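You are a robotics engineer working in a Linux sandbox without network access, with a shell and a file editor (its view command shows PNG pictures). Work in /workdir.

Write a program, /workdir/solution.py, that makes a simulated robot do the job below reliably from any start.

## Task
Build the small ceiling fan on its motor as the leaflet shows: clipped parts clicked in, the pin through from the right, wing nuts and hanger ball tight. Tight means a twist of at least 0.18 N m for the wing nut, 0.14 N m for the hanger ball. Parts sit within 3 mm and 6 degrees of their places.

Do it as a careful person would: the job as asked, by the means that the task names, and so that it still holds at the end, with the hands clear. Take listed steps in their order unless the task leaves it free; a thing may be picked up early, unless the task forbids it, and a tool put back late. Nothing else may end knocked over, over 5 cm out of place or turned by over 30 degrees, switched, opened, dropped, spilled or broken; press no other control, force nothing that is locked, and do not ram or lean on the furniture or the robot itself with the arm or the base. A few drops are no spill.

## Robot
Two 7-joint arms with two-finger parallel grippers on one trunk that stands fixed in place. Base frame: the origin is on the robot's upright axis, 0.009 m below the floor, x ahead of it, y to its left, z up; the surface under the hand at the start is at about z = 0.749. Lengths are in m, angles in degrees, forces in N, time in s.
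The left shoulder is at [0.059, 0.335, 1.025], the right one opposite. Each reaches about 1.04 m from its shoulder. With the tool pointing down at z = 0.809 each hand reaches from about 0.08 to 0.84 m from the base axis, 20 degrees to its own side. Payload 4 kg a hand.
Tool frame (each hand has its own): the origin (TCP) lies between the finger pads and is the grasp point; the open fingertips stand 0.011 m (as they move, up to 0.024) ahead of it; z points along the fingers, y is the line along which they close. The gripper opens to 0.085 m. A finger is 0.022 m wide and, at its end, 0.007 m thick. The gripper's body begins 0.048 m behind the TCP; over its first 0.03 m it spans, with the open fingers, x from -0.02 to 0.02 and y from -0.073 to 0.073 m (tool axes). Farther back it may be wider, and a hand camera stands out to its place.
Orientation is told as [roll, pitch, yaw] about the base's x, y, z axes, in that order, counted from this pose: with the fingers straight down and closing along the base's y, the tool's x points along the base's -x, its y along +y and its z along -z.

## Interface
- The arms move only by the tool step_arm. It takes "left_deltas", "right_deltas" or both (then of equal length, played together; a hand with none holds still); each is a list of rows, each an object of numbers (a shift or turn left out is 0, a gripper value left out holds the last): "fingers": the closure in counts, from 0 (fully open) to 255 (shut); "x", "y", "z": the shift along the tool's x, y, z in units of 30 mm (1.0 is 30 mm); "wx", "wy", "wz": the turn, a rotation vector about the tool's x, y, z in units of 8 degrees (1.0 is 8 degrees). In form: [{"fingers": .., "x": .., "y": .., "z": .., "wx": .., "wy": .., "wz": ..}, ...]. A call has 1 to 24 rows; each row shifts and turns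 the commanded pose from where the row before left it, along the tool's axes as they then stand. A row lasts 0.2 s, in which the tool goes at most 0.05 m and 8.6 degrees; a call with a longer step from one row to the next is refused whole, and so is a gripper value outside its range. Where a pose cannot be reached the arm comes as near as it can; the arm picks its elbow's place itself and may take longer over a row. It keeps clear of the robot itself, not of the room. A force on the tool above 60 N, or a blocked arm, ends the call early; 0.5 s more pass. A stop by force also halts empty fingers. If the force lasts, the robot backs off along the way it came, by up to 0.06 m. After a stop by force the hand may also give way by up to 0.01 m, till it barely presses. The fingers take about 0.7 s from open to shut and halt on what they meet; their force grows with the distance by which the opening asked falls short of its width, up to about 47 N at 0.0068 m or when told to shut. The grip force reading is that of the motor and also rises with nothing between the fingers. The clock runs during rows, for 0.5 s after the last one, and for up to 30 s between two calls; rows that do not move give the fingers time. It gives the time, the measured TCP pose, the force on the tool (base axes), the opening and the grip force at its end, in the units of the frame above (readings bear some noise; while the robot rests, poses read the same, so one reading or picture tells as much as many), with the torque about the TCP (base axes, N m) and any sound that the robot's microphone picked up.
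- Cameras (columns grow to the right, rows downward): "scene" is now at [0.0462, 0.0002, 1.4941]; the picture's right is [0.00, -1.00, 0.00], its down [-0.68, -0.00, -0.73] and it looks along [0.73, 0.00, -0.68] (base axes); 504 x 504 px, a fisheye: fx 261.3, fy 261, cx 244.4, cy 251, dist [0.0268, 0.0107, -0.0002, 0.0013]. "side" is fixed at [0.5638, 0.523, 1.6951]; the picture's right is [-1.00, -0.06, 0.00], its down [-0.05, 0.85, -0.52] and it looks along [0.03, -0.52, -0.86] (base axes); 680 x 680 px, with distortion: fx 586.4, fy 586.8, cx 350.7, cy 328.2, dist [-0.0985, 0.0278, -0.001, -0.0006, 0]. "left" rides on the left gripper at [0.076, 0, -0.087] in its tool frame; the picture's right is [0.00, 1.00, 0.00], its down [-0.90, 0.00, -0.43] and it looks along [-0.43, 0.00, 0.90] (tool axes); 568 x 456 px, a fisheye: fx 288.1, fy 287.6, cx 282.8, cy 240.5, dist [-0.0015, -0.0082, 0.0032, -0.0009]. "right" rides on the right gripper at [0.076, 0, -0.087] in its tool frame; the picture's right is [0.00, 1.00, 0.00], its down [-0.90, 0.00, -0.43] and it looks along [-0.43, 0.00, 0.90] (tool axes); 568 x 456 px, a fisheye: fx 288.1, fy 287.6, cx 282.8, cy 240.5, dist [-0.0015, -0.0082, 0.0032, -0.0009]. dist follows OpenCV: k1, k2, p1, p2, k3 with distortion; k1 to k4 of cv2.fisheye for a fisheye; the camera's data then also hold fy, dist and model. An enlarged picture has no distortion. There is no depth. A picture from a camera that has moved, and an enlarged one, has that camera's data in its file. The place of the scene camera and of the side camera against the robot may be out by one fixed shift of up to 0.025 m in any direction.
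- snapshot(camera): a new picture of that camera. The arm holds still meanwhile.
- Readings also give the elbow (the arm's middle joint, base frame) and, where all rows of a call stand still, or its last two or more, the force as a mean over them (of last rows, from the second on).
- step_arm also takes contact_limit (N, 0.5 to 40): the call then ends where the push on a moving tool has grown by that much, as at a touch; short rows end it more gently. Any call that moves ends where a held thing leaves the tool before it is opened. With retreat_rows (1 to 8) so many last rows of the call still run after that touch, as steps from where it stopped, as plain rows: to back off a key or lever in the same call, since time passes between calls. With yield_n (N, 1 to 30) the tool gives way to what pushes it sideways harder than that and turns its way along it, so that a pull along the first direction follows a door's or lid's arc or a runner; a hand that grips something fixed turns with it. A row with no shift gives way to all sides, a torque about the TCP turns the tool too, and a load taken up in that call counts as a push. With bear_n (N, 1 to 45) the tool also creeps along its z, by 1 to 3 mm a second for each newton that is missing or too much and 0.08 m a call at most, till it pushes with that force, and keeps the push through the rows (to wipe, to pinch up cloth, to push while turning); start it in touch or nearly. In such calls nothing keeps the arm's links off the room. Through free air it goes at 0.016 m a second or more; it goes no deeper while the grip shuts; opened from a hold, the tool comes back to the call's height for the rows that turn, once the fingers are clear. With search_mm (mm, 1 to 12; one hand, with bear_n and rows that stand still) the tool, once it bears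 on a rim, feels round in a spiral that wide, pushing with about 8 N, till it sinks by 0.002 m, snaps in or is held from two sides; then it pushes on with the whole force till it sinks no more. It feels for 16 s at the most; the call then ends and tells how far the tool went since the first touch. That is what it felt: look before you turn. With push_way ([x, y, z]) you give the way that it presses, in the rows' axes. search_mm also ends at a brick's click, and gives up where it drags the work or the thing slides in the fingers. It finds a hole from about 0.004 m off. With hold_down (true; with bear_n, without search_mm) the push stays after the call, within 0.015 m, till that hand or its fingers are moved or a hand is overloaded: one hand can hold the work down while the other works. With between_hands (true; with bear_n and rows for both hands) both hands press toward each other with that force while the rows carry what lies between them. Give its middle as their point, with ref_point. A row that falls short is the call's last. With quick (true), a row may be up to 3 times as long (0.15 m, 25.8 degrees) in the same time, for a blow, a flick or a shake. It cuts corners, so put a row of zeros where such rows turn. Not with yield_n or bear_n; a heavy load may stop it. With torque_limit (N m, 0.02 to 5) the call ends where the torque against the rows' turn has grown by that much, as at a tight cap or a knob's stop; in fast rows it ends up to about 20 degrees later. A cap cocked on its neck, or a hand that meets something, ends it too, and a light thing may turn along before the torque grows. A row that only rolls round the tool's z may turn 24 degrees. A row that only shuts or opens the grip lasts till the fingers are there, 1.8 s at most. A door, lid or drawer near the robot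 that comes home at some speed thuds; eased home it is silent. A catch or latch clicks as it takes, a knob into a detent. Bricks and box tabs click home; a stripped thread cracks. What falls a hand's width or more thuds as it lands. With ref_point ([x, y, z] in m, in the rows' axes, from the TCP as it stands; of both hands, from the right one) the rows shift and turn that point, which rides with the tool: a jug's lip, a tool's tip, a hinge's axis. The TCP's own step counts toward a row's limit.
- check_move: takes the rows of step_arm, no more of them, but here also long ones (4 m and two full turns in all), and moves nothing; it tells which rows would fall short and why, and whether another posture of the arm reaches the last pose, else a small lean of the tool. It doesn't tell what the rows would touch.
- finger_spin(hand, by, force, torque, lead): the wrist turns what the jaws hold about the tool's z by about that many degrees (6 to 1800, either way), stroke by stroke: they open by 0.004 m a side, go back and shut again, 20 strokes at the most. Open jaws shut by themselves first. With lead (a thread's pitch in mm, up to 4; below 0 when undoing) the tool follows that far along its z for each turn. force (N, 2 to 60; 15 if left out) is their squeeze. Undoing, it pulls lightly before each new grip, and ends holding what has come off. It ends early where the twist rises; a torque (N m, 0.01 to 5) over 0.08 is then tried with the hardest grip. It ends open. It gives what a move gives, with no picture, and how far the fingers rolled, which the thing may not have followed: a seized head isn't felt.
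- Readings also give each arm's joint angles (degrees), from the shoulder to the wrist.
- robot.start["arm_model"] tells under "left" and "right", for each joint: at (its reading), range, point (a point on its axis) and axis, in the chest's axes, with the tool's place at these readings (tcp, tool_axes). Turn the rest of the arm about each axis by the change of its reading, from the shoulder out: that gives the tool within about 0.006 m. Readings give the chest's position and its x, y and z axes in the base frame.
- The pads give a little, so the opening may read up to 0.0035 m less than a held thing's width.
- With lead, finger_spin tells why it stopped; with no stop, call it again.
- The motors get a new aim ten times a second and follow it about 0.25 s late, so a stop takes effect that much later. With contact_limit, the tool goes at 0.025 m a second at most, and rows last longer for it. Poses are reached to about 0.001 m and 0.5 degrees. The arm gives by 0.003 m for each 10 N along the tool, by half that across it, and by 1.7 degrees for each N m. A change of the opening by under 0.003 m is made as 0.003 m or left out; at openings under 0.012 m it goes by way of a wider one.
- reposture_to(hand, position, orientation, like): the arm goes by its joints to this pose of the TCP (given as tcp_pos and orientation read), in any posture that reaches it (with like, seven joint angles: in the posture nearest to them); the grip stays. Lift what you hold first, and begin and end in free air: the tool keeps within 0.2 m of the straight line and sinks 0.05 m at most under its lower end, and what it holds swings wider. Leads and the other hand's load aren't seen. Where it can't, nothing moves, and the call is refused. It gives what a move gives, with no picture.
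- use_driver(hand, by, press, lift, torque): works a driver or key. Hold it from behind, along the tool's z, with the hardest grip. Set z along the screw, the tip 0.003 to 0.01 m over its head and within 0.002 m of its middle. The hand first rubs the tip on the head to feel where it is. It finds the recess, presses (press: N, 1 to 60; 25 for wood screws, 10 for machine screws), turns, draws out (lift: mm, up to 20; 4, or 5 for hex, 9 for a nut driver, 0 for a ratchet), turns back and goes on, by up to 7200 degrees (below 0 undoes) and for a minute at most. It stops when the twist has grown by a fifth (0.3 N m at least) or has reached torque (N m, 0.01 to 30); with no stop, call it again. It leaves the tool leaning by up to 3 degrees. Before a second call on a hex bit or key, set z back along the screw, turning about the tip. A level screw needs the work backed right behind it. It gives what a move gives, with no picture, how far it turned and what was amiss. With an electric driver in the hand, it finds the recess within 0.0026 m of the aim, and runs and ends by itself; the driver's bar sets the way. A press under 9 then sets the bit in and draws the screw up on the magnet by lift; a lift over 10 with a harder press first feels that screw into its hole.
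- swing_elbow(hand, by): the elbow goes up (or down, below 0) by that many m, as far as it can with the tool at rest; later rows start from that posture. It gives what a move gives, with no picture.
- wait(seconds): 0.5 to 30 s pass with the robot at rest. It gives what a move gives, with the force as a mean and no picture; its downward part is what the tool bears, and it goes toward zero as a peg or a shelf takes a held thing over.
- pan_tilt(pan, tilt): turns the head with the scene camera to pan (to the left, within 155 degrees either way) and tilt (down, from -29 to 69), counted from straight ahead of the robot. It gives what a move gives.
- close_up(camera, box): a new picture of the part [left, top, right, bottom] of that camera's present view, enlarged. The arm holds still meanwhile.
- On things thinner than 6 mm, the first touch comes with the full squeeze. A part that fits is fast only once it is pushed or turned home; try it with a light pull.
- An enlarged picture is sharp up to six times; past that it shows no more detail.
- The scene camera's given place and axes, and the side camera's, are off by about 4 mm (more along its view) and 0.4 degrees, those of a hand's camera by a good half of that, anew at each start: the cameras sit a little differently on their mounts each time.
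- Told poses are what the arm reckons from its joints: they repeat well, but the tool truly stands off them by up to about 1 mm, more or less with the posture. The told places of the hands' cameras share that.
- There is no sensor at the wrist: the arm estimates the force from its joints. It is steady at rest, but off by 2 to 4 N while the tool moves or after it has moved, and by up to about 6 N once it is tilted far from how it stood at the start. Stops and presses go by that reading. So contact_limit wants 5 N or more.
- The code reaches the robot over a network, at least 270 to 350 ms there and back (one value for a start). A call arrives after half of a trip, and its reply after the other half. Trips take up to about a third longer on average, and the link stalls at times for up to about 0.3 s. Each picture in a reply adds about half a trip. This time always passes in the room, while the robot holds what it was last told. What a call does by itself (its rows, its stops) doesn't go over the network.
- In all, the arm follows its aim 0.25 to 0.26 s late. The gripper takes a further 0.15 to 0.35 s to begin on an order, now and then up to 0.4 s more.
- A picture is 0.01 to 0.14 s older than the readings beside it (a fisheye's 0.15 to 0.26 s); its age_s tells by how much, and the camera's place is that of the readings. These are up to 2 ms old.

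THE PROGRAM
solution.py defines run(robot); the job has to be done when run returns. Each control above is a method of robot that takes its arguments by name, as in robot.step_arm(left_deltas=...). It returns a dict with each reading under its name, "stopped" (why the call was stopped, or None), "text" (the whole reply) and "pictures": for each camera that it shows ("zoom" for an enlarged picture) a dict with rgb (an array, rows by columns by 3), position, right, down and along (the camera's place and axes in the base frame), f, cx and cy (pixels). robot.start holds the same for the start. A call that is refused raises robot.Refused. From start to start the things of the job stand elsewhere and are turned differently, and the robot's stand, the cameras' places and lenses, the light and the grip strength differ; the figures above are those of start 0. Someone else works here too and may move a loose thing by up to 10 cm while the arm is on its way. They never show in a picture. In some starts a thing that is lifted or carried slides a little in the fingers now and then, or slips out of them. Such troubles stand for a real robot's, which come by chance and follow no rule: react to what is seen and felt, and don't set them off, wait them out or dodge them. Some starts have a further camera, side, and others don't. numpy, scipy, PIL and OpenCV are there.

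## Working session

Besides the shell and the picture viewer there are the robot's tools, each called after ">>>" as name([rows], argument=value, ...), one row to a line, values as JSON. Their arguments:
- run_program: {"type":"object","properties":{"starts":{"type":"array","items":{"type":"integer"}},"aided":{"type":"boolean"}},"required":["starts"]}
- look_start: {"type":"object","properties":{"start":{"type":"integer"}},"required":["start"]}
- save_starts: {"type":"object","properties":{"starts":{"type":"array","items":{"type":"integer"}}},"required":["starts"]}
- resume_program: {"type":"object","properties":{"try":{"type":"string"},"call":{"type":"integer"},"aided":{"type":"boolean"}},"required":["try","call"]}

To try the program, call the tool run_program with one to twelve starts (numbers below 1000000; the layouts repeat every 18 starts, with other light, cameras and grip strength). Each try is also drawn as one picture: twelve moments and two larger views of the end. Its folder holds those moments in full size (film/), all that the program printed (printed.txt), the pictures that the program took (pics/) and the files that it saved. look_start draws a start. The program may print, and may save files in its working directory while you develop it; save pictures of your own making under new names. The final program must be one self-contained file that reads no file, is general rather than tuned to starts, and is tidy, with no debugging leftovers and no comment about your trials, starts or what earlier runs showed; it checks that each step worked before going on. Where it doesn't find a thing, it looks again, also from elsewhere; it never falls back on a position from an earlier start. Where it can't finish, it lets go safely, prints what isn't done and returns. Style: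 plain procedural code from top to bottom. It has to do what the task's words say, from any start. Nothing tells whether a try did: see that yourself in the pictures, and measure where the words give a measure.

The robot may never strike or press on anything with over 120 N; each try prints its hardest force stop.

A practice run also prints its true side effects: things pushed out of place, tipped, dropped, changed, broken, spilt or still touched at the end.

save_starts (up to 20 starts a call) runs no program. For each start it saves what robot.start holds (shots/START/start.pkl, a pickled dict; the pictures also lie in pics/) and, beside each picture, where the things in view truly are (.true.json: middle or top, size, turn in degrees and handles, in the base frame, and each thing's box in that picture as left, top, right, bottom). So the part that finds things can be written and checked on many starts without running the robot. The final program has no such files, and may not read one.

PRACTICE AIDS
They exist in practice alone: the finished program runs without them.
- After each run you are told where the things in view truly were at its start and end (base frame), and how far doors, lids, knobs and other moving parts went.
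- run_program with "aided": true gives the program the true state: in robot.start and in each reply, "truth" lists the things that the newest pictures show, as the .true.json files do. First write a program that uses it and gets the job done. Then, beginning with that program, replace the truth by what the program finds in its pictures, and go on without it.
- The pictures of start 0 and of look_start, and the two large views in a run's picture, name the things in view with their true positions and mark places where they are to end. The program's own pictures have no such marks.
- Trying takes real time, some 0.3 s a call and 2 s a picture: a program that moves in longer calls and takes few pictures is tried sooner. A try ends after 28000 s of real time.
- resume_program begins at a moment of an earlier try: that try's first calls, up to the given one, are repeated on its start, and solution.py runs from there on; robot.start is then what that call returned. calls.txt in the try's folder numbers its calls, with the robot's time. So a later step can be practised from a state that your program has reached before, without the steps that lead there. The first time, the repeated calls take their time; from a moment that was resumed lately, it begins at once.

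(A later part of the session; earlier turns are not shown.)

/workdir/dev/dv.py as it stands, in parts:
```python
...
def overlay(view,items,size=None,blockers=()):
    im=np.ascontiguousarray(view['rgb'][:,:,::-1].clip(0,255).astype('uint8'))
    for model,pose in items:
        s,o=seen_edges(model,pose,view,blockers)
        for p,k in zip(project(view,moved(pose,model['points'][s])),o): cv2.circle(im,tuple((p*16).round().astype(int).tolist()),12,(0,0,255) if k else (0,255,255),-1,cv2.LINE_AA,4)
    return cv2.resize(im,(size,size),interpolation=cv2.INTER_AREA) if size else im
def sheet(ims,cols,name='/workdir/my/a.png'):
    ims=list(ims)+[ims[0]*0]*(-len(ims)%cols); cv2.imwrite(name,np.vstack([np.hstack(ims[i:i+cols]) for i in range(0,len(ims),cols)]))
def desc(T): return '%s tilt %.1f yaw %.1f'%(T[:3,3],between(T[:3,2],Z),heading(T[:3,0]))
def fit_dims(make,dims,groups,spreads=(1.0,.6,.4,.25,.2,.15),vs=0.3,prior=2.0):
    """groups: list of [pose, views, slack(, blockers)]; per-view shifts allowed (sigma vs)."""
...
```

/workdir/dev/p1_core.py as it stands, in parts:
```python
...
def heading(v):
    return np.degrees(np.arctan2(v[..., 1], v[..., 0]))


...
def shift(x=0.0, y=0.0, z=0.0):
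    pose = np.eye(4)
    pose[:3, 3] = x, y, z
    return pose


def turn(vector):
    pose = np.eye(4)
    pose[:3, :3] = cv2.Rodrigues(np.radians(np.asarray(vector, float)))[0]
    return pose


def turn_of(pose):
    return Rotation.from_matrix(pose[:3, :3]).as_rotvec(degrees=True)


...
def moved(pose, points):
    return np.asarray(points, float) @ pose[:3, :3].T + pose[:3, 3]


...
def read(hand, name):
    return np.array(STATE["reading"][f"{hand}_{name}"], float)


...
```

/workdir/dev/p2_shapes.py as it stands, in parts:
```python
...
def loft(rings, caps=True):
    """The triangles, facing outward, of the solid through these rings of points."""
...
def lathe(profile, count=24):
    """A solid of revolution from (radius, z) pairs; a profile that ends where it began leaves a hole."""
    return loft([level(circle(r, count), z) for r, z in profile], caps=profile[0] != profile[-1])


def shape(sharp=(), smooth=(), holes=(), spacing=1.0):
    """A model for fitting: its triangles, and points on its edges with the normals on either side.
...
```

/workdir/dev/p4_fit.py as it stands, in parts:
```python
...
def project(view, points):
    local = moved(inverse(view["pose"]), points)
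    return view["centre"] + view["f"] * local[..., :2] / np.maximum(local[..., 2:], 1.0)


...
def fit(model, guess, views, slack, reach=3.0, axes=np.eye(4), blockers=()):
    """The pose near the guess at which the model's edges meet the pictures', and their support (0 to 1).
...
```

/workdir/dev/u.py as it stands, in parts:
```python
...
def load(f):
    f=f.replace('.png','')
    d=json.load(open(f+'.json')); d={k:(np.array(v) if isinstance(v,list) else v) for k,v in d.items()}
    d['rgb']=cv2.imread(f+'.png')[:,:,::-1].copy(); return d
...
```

View /workdir/start0/pics/000_side.png

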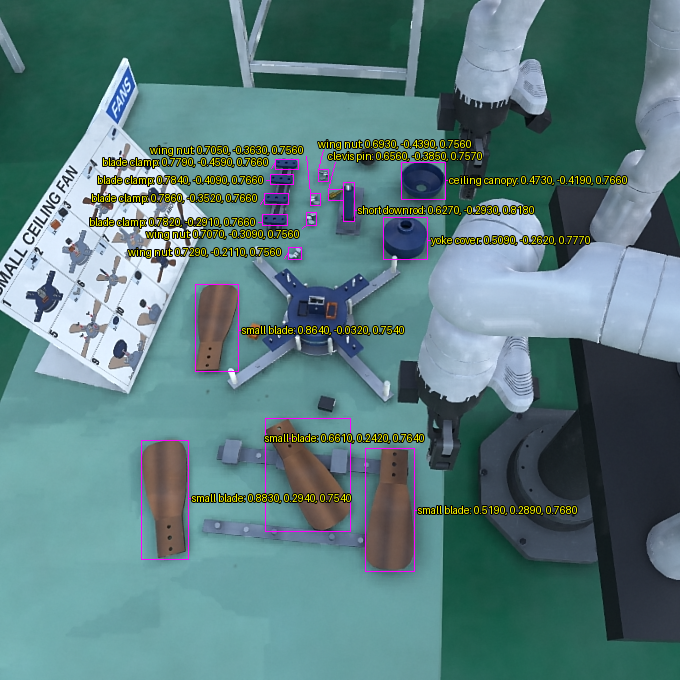

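```bash
cd /workdir; cat dev/m1.py; cat > /tmp/a.py <<'E'
exec(open('/workdir/dev/dv.py').read())
D=pickle.load(open('/workdir/runs/010_start11/data.pkl','rb'))
print(len(D['head']))
ims=[v['rgb'][:,:,::-1] for v in D['head']]
for v in D['head']:
    r,g,b=np.moveaxis(np.log(v['rgb'].astype(np.float32)+8),-1,0)
    ims.append(np.dstack([np.clip((b-r)*300,0,255)]*3).astype('uint8'))
sheet(ims,3)
V=pickle.load(open('/workdir/runs/005_start0/views0.pkl','rb'))
print(type(V), len(V))
E
python3 /tmp/a.py
```

```text
from dv import *
V=pickle.load(open('../runs/005_start0/views0.pkl','rb'))
C=shift(-1.84,.575,4.75)@turn([-.3176,.3828,-.1996])
V={k:[view_of(p,C) for p in v] for k,v in V.items()}; ims=[]
def frame(x,L,W,h,t): return loft([level(oblong(l,w)+[x,0],z) for l,w,z in [(L,W,0),(L,W,h),(L-t,W-t,h),(L-2*t,W-2*t,h-t*.7),(L-2*t,W-2*t,0),(L,W,0)]],False)
def motor(R,aw,ae,at,r1,sp,dr,dh,sr,sh,yl,yw,yh,ox,bx,fl,fw,fh,fil):
    sharp=[frame(0,yl,yw,yh,3.4),frame(ox,fl,fw,fh,1.8),frame(bx,fl,fw,fh,1.8)]
    smooth=[lathe([(R,-14),(R,-fil),(R-.3*fil,-.3*fil),(R-fil,0.05)],64)]
    for a in (45,135,225,315):
        T=turn(Z*a)
        smooth.append(moved(T@shift((ae+40)/2,0,-at/2),rounded_box(ae-40,aw,at,.8)))
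        for r,rr,h in ((r1-sp,dr,dh),(r1,sr,sh),(r1+sp,dr,dh)): sharp.append(moved(T@shift(r),lathe([(rr,0.1),(rr,h-1.5),(rr-1,h)],16)))
    return shape(sharp,smooth,spacing=1.5)
def go(name,make,dims,T,views,slack=(5,5,5,.3,.3,10),reach=4):
    T,s=fit(make(*dims),T,views,slack,reach); g=[[T,views,slack]]; print(name,end=' '); m,d=fit_dims(make,dims,g); return m,g[0][0]
m,T=go('motor',motor,[50.4,29.1,111.55,4.85,85.4,17.46,2.5,10.7,2.5,21,27.1,16.7,32,-25.5,26.2,16.7,31,5.9,2],shift(666.2,-48.2,802.9)@turn(-Z),V['motor']+V['yoke']+V['arm'],(5,5,5,2,2,10))
ims+=[overlay(v,[(m,T)],450) for v in (V['motor'][1],V['yoke'][2])]
m,T=go('orange',lambda a,b,c,r:shape([],[rounded_box(a,b,c,r)]),[12.6,27,19.4,.8],shift(785,-20,755.5)@turn(Z*-15)@turn(Y*90),V['orange']+V['motor'][:1],reach=6)
ims+=[overlay(v,[(m,T)],450) for v in V['orange'][1:]]
def nut(r,r2,h,t,z0,y1,z1,z2,y3,H,y4,z5,hr):
    w=[(6,z0),(y1,z1),(y1,z2),(y3,H),(y4,H),(6,z5)]
    return shape([lathe([(hr,0),(r,0),(r2,h),(hr,h),(hr,0)])]+[loft([[(x,s*y,z) for y,z in w] for x in (-t/2,t/2)]) for s in (1,-1)])
m,T=go('nut',nut,[6.8,6.5,9,4.5,1.5,15.5,8,15.5,13.5,17.5,9.5,9,3.2],shift(729,-211,756)@turn(Z*-38)@turn(Y*90)@shift(0,0,-9),V['nut'])
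ims+=[overlay(v,[(m,T)],450) for v in V['nut'][1:]]
m,T=go('clamp',lambda l,w,t,r,a,b,s:shape([],[prism(oblong(l,w,r,5),-t/2,t/2)],[(x,f*t/2,q,f) for x,q in((-s,a),(0,b),(s,a)) for f in(1,-1)]),[48.5,22,5.8,8,2.9,3.4,17.46],shift(782,-291,766)@turn(-Z),V['clamp'],(5,5,.3,.3,.3,10))
ims+=[overlay(v,[(m,T)],450) for v in V['clamp'][1:]]
m,T=go('ball',lambda R,H,h,z1,r2,z2,r3:shape([lathe([(h,0),(r3,0),(r2,z2),(R,z1),(R,H),(h,H),(h,0)],48)]),[19,24,5.8,13,16,5,11],shift(596,-496,749),V['ball'],(8,8,.2,.3,.3,1),8)
ims+=[overlay(v,[(m,T)],450) for v in V['ball'][1:]]
m,T=go('canopy',lambda R,H,h,z1,r0,Ri,zi,ri,t:shape([lathe([(h,0),(r0,0),(R,z1),(R,H),(Ri,H),(Ri,zi),(ri,t),(h,t),(h,0)],48)],spacing=2),[48,34,11.5,15,22,45,17,21,3],shift(473,-419,749),V['canopy'],(8,8,.2,.3,.3,1))
ims+=[overlay(v,[(m,T)],450) for v in V['canopy']]
m,T=go('cover',lambda R,H,h,z1,rn,z2:shape([lathe([(R,0),(R,z1),(rn,z2),(rn,H),(h,H),(h,z2-3),(R-3,z1-2),(R-3,0),(R,0)],48)],spacing=2),[44.6,56,11.5,30,16.5,46],shift(509,-262,749),V['cover'],(8,8,.2,.3,.3,1))
ims+=[overlay(v,[(m,T)],450) for v in V['cover'][1:]]
m,T=go('rod',lambda R,z0,z1,r,H:shape([lathe([(R-1,z0),(R,z0+1),(R,z1-1),(R-1,z1),(r,z1),(r,H-1),(r-1,H)],32)],spacing=2),[10.7,27,112,6,125],shift(627,-293,755),V['rod'],(8,8,.2,.3,.3,1))
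ims+=[overlay(v,[(m,T)],450) for v in V['rod'][1:]]
m,T=go('pin',lambda R,L,r,c:shape([moved(turn(Y*90),lathe([(R-c,-L),(R,c-L),(R,0),(r,0),(r,25),(r-1,26.5)]))]),[6.3,17.5,2.5,1.2],shift(656,-385,757)@turn(Z*217)@turn(Y*-5)@shift(-4.5),V['pin'][:1],(4,4,1,15,15,15))
ims+=[overlay(v,[(m,T)],450) for v in V['pin'][:1]]
sheet(ims,4)
3
<class 'dict'> 14
```

View /workdir/my/a.png

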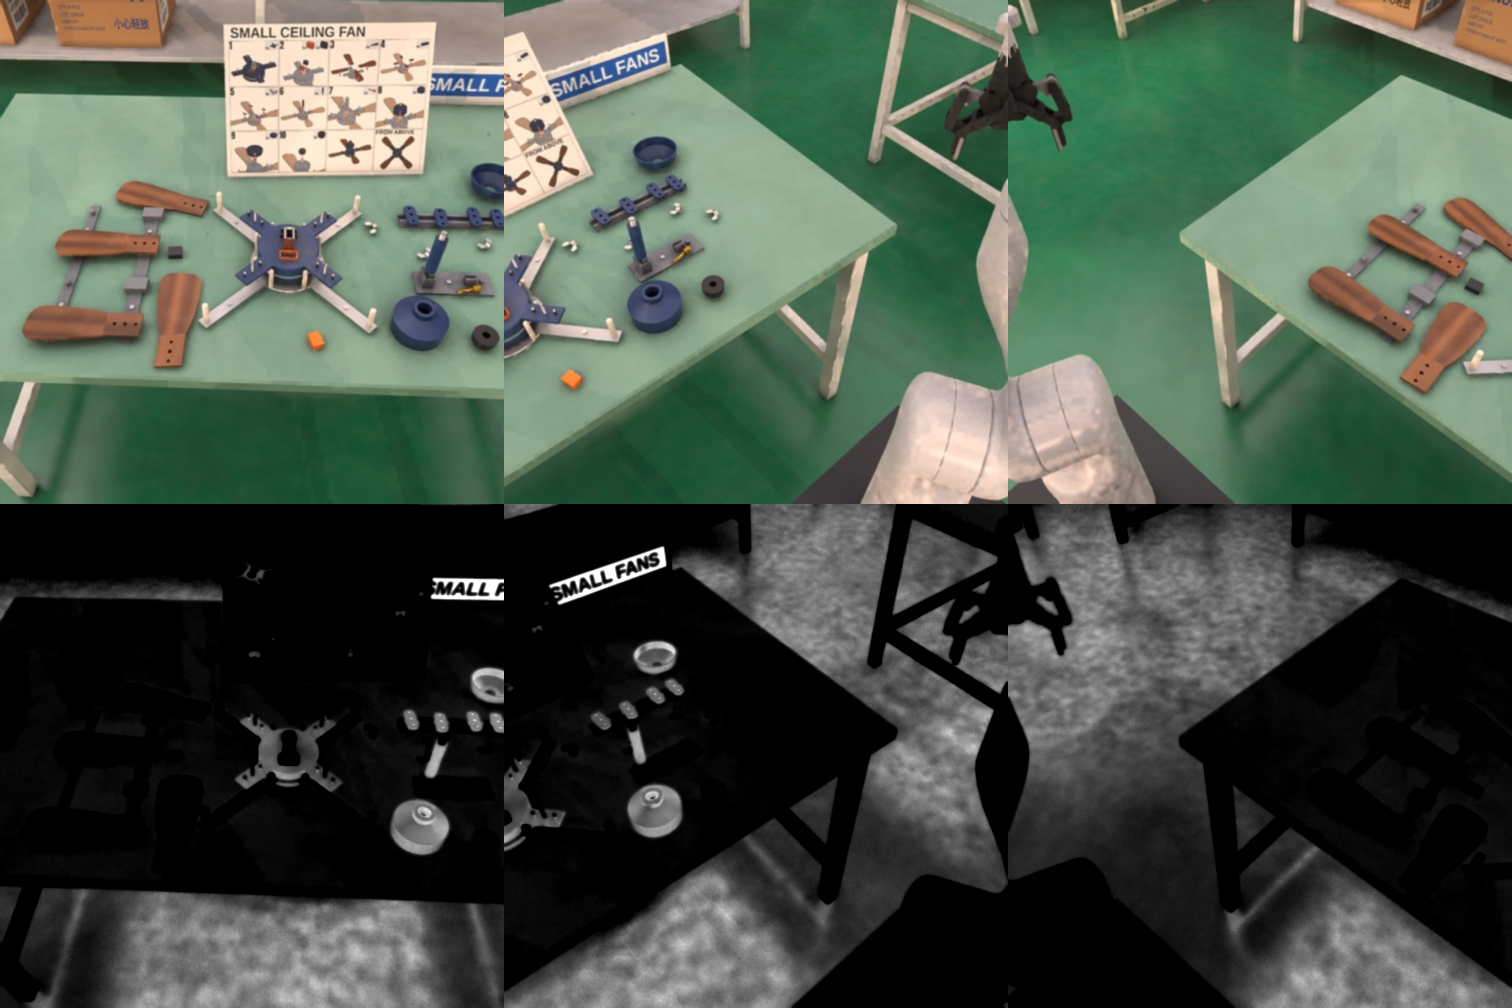

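```bash
cd /workdir; cat >> dev/dv.py <<'E'
def load(n):
    D=pickle.load(open(glob.glob('/workdir/runs/0[01][09]_start%d/data.pkl'%n)[0],'rb'))
    return D
def fl(v): return v|{'rgb':v['rgb'].astype(np.float32)}
def pic(v,size=None):
    im=np.ascontiguousarray(v['rgb'][:,:,::-1].clip(0,255).astype('uint8'))
    return cv2.resize(im,(size,size),interpolation=cv2.INTER_AREA) if size else im
SETS=[0,1,2,3,4,5,6,8,10,12,14,17]
E
cat > /tmp/a.py <<'E'
exec(open('/workdir/dev/dv.py').read())
ims=[]
for n in (0,2):
    D=load(n)
    for t,vs in D['close']:
        if t['name']!='small blade':
            print(n,t['name'],t['centre'],t['size'],t['yaw'],t.get('tilt'))
            ims+=[pic(v,380) for v in vs]
sheet(ims,5)
E
python3 /tmp/a.py
```

```text
0 clevis pin [0.656, -0.385, 0.757] [0.044, 0.013, 0.013] 37.0 149
0 wing nut [0.729, -0.211, 0.756] [0.031, 0.014, 0.018] 52.0 90
0 wing nut [0.707, -0.309, 0.756] [0.031, 0.014, 0.018] -94.0 90
0 wing nut [0.705, -0.363, 0.756] [0.031, 0.014, 0.018] -72.0 90
0 wing nut [0.693, -0.439, 0.756] [0.031, 0.014, 0.018] 105.0 90
2 clevis pin [0.64, -0.197, 0.751] [0.044, 0.013, 0.013] 74.0 0
2 wing nut [0.762, 0.041, 0.752] [0.031, 0.014, 0.018] -177.0 90
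2 wing nut [0.666, -0.184, 0.752] [0.031, 0.014, 0.018] 146.0 90
2 wing nut [0.643, -0.265, 0.752] [0.031, 0.014, 0.018] -91.0 90
2 wing nut [0.661, -0.383, 0.754] [0.031, 0.014, 0.018] 15.0 0
```

View /workdir/my/a.png

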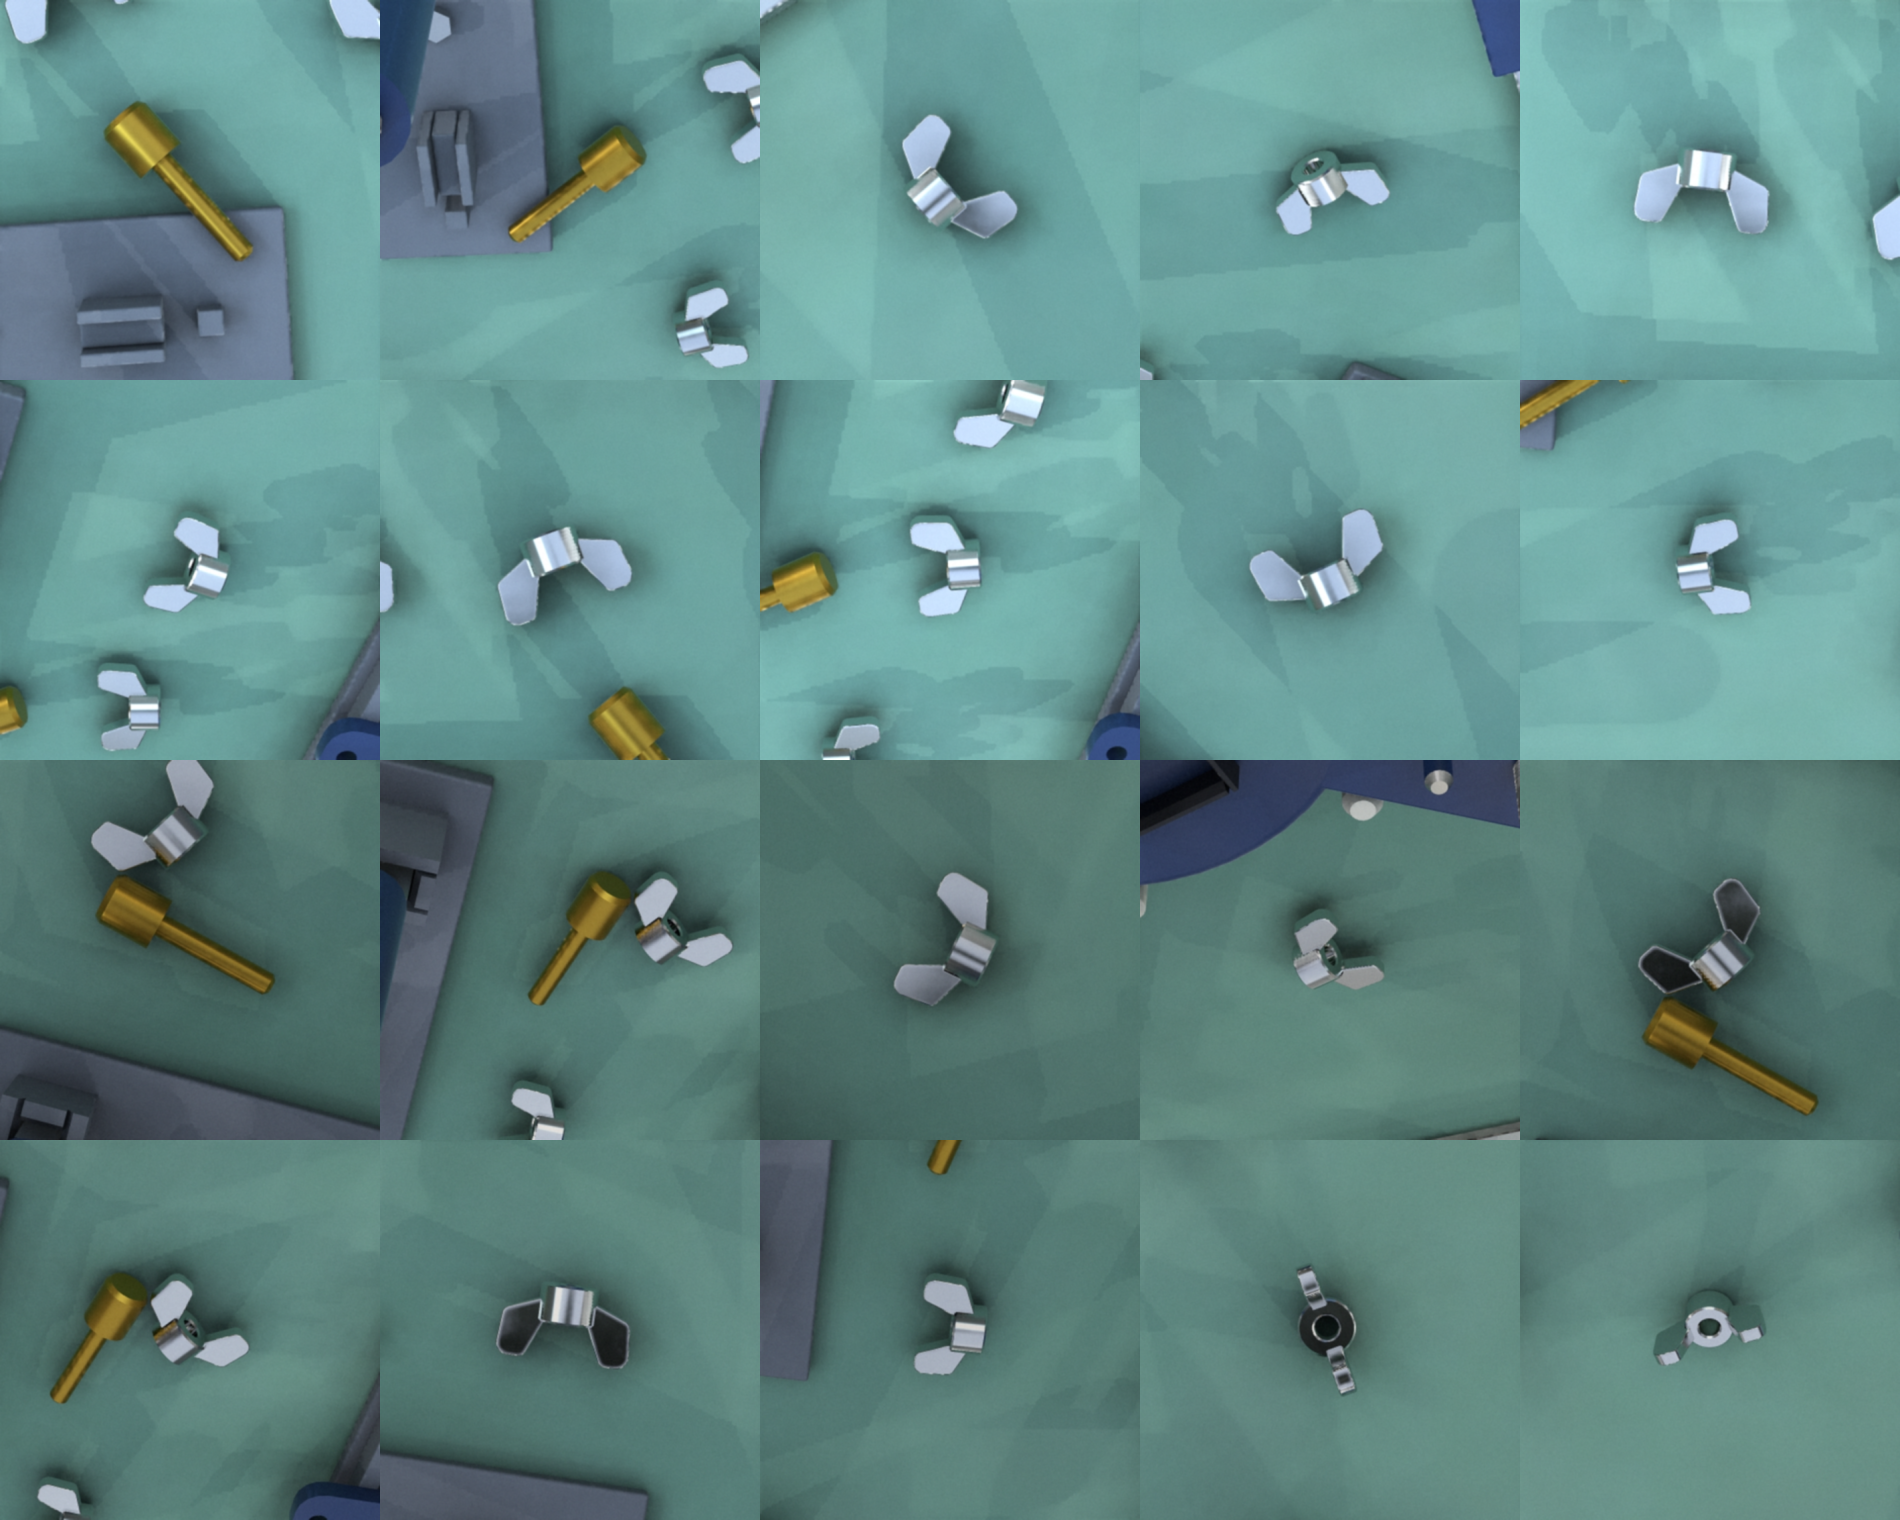

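```bash
cd /workdir; cat > /tmp/a.py <<'E'
exec(open('/workdir/dev/dv.py').read())
def nut(r,r2,h,t,y0,z0,y1,z1,y2,z2,y3,H,y4,H2,y5,z5,hr):
    w=[(y0,z0),(y1,z1),(y2,z2),(y3,H),(y4,H2),(y5,z5)]
    return shape([lathe([(hr,0),(r,0),(r2,h),(hr,h),(hr,0)])]+[loft([[(x,s*y,z) for y,z in w] for x in (-t/2,t/2)]) for s in (1,-1)])
d0=[6.9,6.4,9,4,6.5,3,14.5,6.5,15.8,15.5,13.5,17.5,10.5,17.3,6,8,3.0]
m=nut(*d0); G=[]; P=[]
def pin(R,L,r,c,S): return shape([lathe([(R-c,-L),(R,c-L),(R,-c),(R-c,0),(r,0),(r,S-1),(r-.8,S)])])
p0=[6.3,14,2.5,1.,30]
for n in (0,2,4,5):
    D=load(n)
    tab=min(t['centre'][2] for t in D['truth'] if t['name']=='blade clamp')*1000-17
    for t,vs in D['close']:
        vs=[fl(v) for v in vs]; c=1000*np.array(t['centre'])
        if t['name']=='wing nut':
            gs=[shift(*c)@turn(Z*(t['yaw']+90+k))@turn(Y*t['tilt'])@shift(0,0,-9) for k in (0,180)]
            T,s=max((fit(m,g,vs,[2,2,1,5,5,5],2) for g in gs),key=lambda a:a[1]); print(n,desc(T),s,c,tab,moved(T,[0,0,9])-c)
            G.append([T,vs,[2,2,2,5,5,5]])
        if t['name']=='clevis pin':
            gs=[shift(*c)@turn(Z*(t['yaw']+k))@turn(Y*90)@shift(0,0,-8) for k in (0,180)]
            T,s=max((fit(pin(*p0),g,vs,[2,2,1,5,5,5],2) for g in gs),key=lambda a:a[1]); print('pin',n,desc(T),s,c,tab)
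            P.append([T,vs,[2,2,2,5,5,5]])
m,d=fit_dims(nut,d0,G,prior=1.)
mp,d=fit_dims(pin,p0,P)
def crop(v,m,T):
    im=overlay(v,[(m,T)]); c=project(v,moved(T,[0,0,9])).astype(int); return cv2.resize(im[max(c[1]-150,0):c[1]+150,max(c[0]-150,0):c[0]+150],(450,450))
sheet([crop(v,m,G[i][0]) for i in (1,6,7) for v in G[i][1]]+[crop(v,mp,P[0][0]) for v in P[0][1]],4)
E
python3 /tmp/a.py
```

```text
pin 0 [ 662.39 -379.66  757.11] tilt 86.4 yaw -147.2 0.4454949416041301 [ 656. -385.  757.] 749.0
0 [ 721.3  -205.68  755.6 ] tilt 90.3 yaw 88.0 0.33610144159677413 [ 729. -211.  756.] 749.0 [-0.62 -0.24 -0.45]
0 [ 715.3  -308.55  755.77] tilt 92.3 yaw 55.1 0.2925362925621919 [ 707. -309.  756.] 749.0 [-0.66  1.18 -0.6 ]
0 [ 712.68 -359.63  755.47] tilt 89.7 yaw 179.3 0.32067552559977724 [ 705. -363.  756.] 749.0 [-0.88  0.59 -0.49]
0 [ 683.81 -441.16  756.23] tilt 89.9 yaw 94.3 0.30813704057036667 [ 693. -439.  756.] 749.0 [-0.48  0.11  0.25]
pin 2 [ 642.21 -188.82  750.6 ] tilt 90.3 yaw 30.0 0.4138552086188188 [ 640. -197.  751.] 745.0
2 [762.92  32.69 750.93] tilt 91.1 yaw -101.9 0.2839812485539671 [762.  41. 752.] 745.0 [ 0.49  0.67 -1.25]
2 [ 660.56 -191.21  751.31] tilt 92.3 yaw -130.4 0.34771585785352527 [ 666. -184.  752.] 745.0 [-0.34  0.2  -1.05]
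2 [ 651.53 -264.17  751.34] tilt 88.4 yaw 158.4 0.3393789701081295 [ 643. -265.  752.] 745.0 [-0.46  0.89 -0.4 ]
2 [ 659.97 -382.84  744.35] tilt 1.4 yaw -75.6 0.39238796734229286 [ 661. -383.  754.] 745.0 [-0.8   0.12 -0.65]
pin 4 [ 621.94 -272.01  753.27] tilt 91.1 yaw 117.6 0.3715984265095676 [ 623. -280.  753.] 741.0
4 [ 644.03 -178.5   741.17] tilt 1.3 yaw -73.3 0.356599803537924 [ 644. -179.  750.] 741.0 [0.23 0.53 0.16]
4 [ 692.79 -238.97  740.28] tilt 1.7 yaw -53.6 0.3881290798685941 [ 693. -239.  750.] 741.0 [-0.08  0.26 -0.73]
4 [ 699.2  -373.49  747.24] tilt 92.1 yaw -135.7 0.2847656720078404 [ 705. -367.  748.] 741.0 [ 0.24  0.17 -1.1 ]
4 [ 755.5  -439.17  747.32] tilt 90.8 yaw -10.7 0.2859653336043597 [ 749. -445.  748.] 741.0 [-0.58  0.27 -0.81]
pin 5 [ 642.42 -340.66  748.01] tilt 93.1 yaw 150.1 0.2516916042885218 [ 648. -345.  748.] 738.0
5 [ 707.73 -311.48  744.7 ] tilt 90.9 yaw -36.5 0.275111990928191 [ 710. -304.  745.] 738.0 [-0.2   1.28 -0.44]
5 [ 699.65 -394.01  744.58] tilt 91.7 yaw -156.0 0.31100849608264514 [ 706. -389.  745.] 738.0 [-0.15  1.51 -0.68]
5 [ 657.89 -488.75  744.33] tilt 89.0 yaw -154.4 0.295577262562705 [ 652. -484.  745.] 738.0 [-0.66  1.42 -0.51]
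5 [ 881.11 -358.99  743.69] tilt 91.6 yaw 108.2 0.34518711691654513 [ 887. -367.  745.] 738.0 [-1.13  0.38 -1.55]
dims [ 6.7   6.4   8.05  3.64  6.76  3.42 14.79  6.7  15.62 15.22 13.91 17.25  9.26 17.25  5.1   8.65  2.85] score 0.55 shift rms 0.12 [ 721.33 -205.4   756.06] tilt 90.8 yaw 141.1
dims [ 6.28 13.98  2.66 -0.02 29.97] score 0.45 shift rms 0.10 [ 662.33 -379.68  757.04] tilt 85.1 yaw -146.7
```

View /workdir/my/a.png

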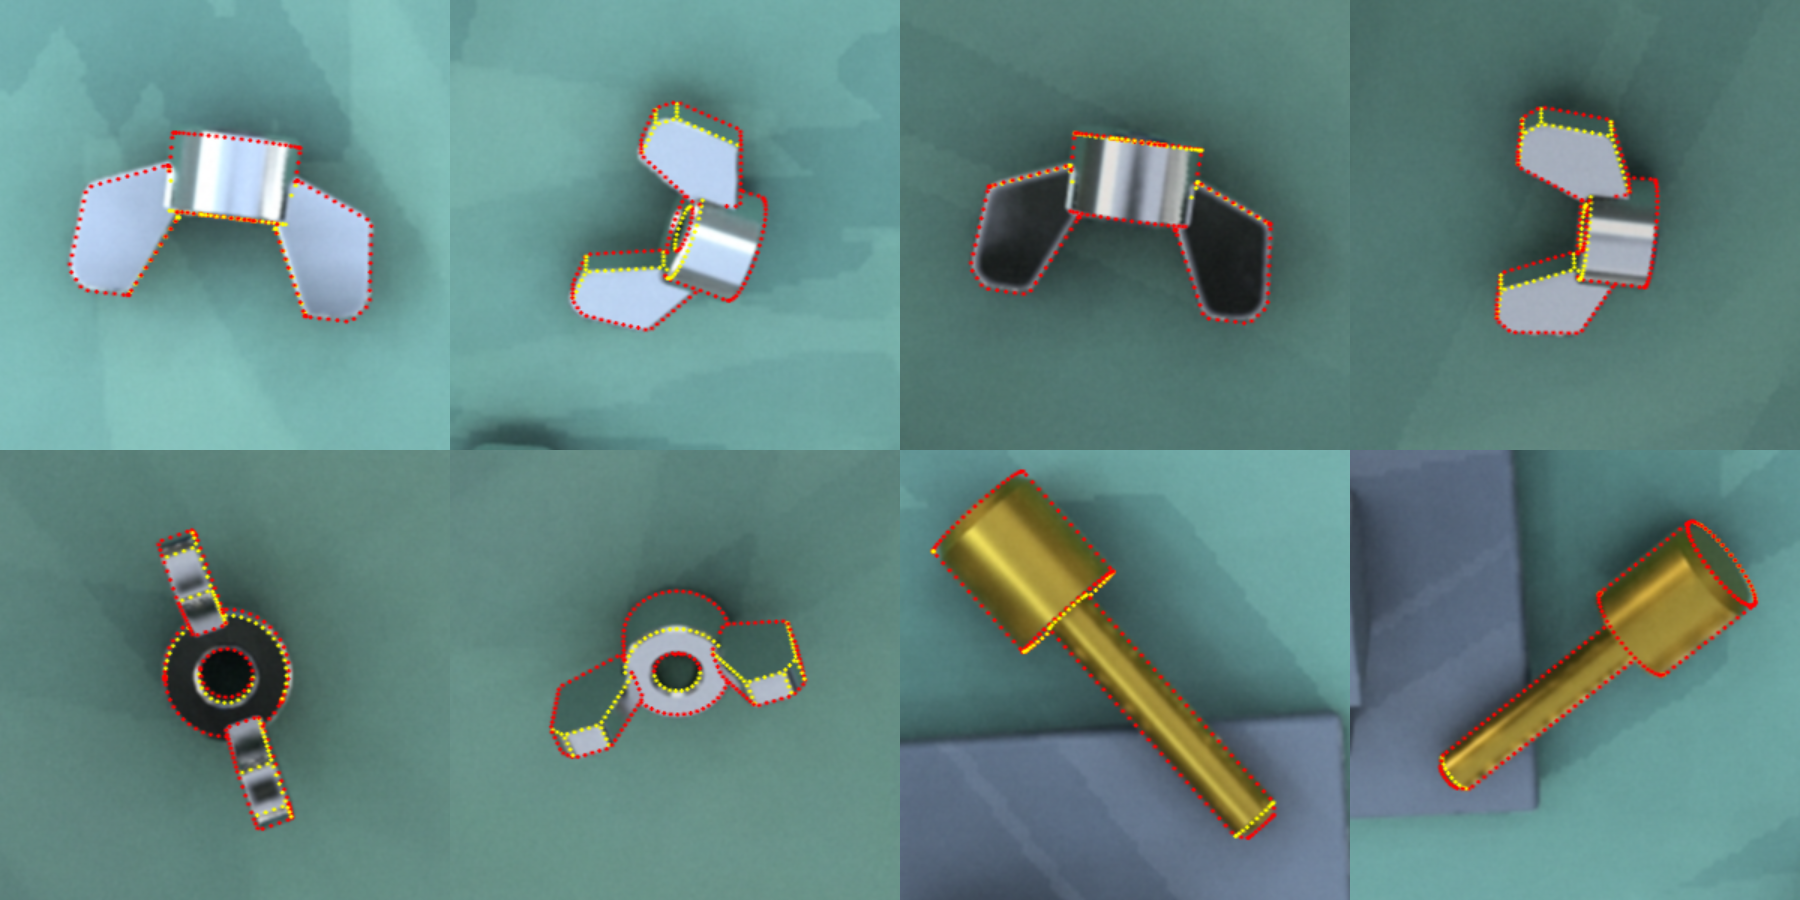

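```bash
cd /workdir; cat > /tmp/a.py <<'E'
exec(open('/workdir/dev/dv.py').read())
ims=[]
for n in (0,):
    D=load(n)
    for t,vs in D['close']:
        if t['name']=='small blade':
            print(n,t['name'],t['centre'],t['size'],t['yaw'],t.get('tilt'))
            ims+=[pic(v,470) for v in vs]
V=pickle.load(open('runs/005_start0/views0.pkl','rb'))
print({k:len(v) for k,v in V.items()})
for k in V:
    if 'blade' in k or 'root' in k: ims+=[pic(v,470) for v in V[k]]
sheet(ims[:16],4)
E
python3 /tmp/a.py
```

```text
0 small blade [0.519, 0.289, 0.768] [0.19, 0.074, 0.017] 89.0 0
0 small blade [0.864, -0.032, 0.754] [0.19, 0.074, 0.017] -87.0 7
0 small blade [0.661, 0.242, 0.764] [0.19, 0.074, 0.017] 126.0 14
0 small blade [0.883, 0.294, 0.754] [0.19, 0.074, 0.017] -73.0 7
{'motor': 3, 'yoke': 4, 'arm': 2, 'orange': 2, 'nut': 3, 'clamp': 2, 'pin': 2, 'rod': 2, 'ball': 2, 'canopy': 2, 'cover': 2, 'black': 3, 'blade': 3, 'root': 2}
```

View /workdir/my/a.png

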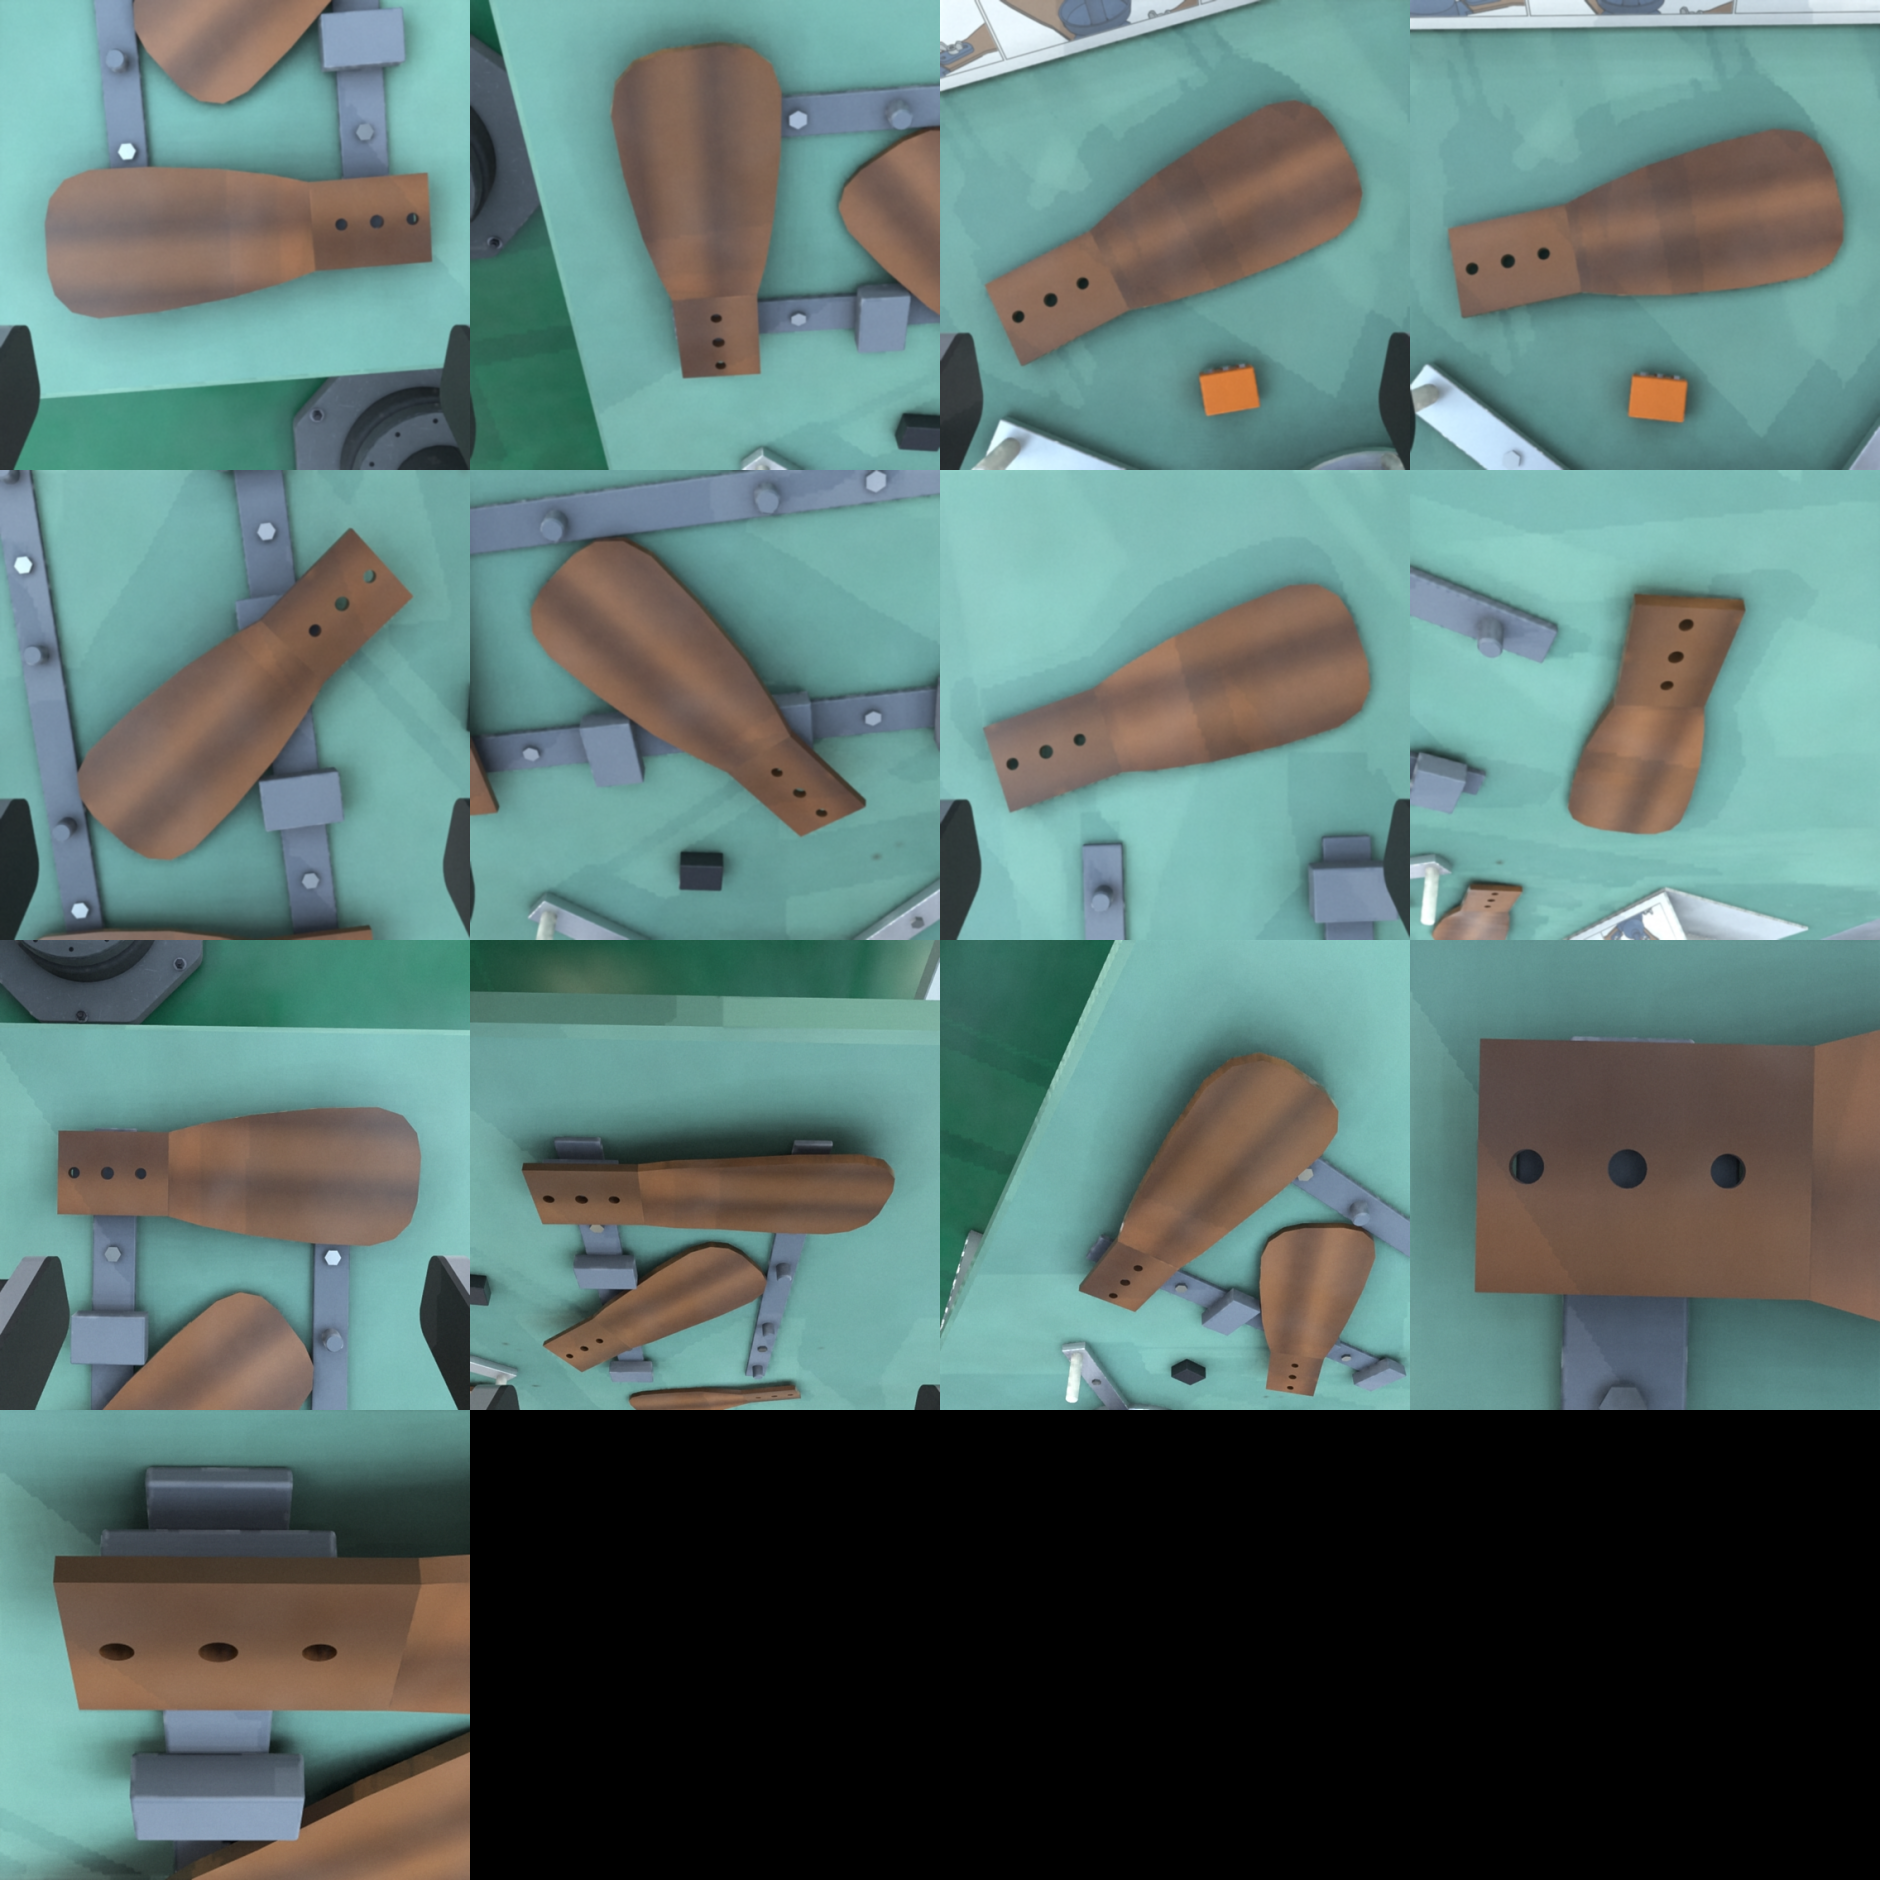

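```bash
cd /workdir; cat > /tmp/a.py <<'E'
exec(open('/workdir/dev/dv.py').read())
def blade(x0,x1,w0,t,tw,w1,w2,w3,w4,w5,w6,w7,w8,xe,a,b,t2):
    st=[(x0,w0,0,t),(x1,w0,0,t),(53,w1,.5,t2),(74,w2,1,t2),(105,w3,1,t2),(130,w4,1,t2),(143,w5,1,t2),(154,w6,1,t2),(xe-2.5,w7,1,t2),(xe,w8,1,t2)]
    rings=[moved(shift(x)@turn(X*tw*k),[(0,-w,-q/2),(0,w,-q/2),(0,w,q/2),(0,-w,q/2)]) for x,w,k,q in st]
    return shape([loft(rings)],[],[(x,f*t/2,q,f) for x,q in((-17.5,a),(0,b),(17.5,a)) for f in(1,-1)],spacing=2)
for sg in (1,-1):
  d0=[-26,32,22,5,10*sg,27,31.5,35.5,37,35.5,30,17,3,164,3,3.4,5]
  m=blade(*d0); G=[]; S=[]
  for n in (0,2,4,5):
    D=load(n)
    for t,vs in D['close']:
        vs=[fl(v) for v in vs]; c=1000*np.array(t['centre'])
        if t['name']=='small blade':
            gs=[shift(*c)@turn(Z*(t['yaw']))@turn(X*k*min(t['tilt'],7))@shift(-69) for k in (-1,1)]
            T,s=max((fit(m,g,vs,[2,2,2,8,8,5],5) for g in gs),key=lambda a:a[1]); S.append(s)
            G.append([T,vs,[2,2,2,5,5,5]])
  print(sg,np.array(S))
  if np.mean(S)>globals().get('bs',0): bs=np.mean(S); GG=G; dd=d0
G=GG
m,d=fit_dims(blade,dd,G,prior=2.)
for g in G: print(desc(g[0]),turn_of(turn(-Z*heading(g[0][:3,0]))@g[0]))
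sheet([overlay(v,[(m,G[i][0])]) for i in (0,2,3) for v in G[i][1]],3)
E
python3 /tmp/a.py
```

```text
1 [0.58 0.5  0.41 0.53 0.55 0.53 0.56 0.54 0.47 0.57 0.51 0.38 0.56 0.57 0.57 0.53]
-1 [0.49 0.46 0.41 0.45 0.45 0.44 0.4  0.38 0.41 0.49 0.39 0.42 0.51 0.49 0.54 0.42]
dims [-26.03  31.64  22.04   4.8    8.91  27.69  31.83  35.57  36.89  36.55  32.33  23.09  11.28 164.08   2.88   3.31   4.79] score 0.68 shift rms 0.15 [517.37 219.1  767.6 ] tilt 0.1 yaw 88.7
[517.37 219.1  767.6 ] tilt 0.1 yaw 88.7 [ 0.08  0.1  -0.  ]
[860.09  36.22 754.47] tilt 5.6 yaw -87.3 [-5.57  0.37  0.02]
[700.95 185.8  771.69] tilt 13.5 yaw 126.4 [-11.73   6.76   0.7 ]
[862.77 358.89 754.76] tilt 6.9 yaw -73.4 [-6.87  0.71  0.04]
[482.75 340.81 763.38] tilt 0.2 yaw 88.0 [-0.16  0.07  0.  ]
[572.35 337.31 763.06] tilt 0.1 yaw 87.9 [ 0.14 -0.04  0.  ]
[548.88 254.15 750.6 ] tilt 7.0 yaw -1.8 [-6.9   0.87  0.05]
[798.25 343.09 753.52] tilt 8.5 yaw 56.4 [-8.17  2.22  0.16]
[436.24 399.71 746.24] tilt 5.3 yaw -88.5 [ 4.2  -3.27  0.12]
[571.05 277.15 759.44] tilt 0.1 yaw 91.1 [-0.09  0.    0.  ]
[646.48 181.17 748.83] tilt 15.3 yaw 7.4 [-15.28   0.72   0.1 ]
[667.36 465.36 767.24] tilt 9.0 yaw -94.4 [-5.58  7.07  0.34]
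[512.41 218.18 756.12] tilt 0.1 yaw 89.1 [-0.11  0.05  0.  ]
[602.55 216.68 756.53] tilt 0.1 yaw 89.1 [-0.02  0.07  0.  ]
[692.68 215.57 756.56] tilt 0.2 yaw 89.2 [-0.15  0.04  0.  ]
[847.28 164.62 744.8 ] tilt 8.3 yaw 112.2 [ 7.52 -3.59  0.24]
```

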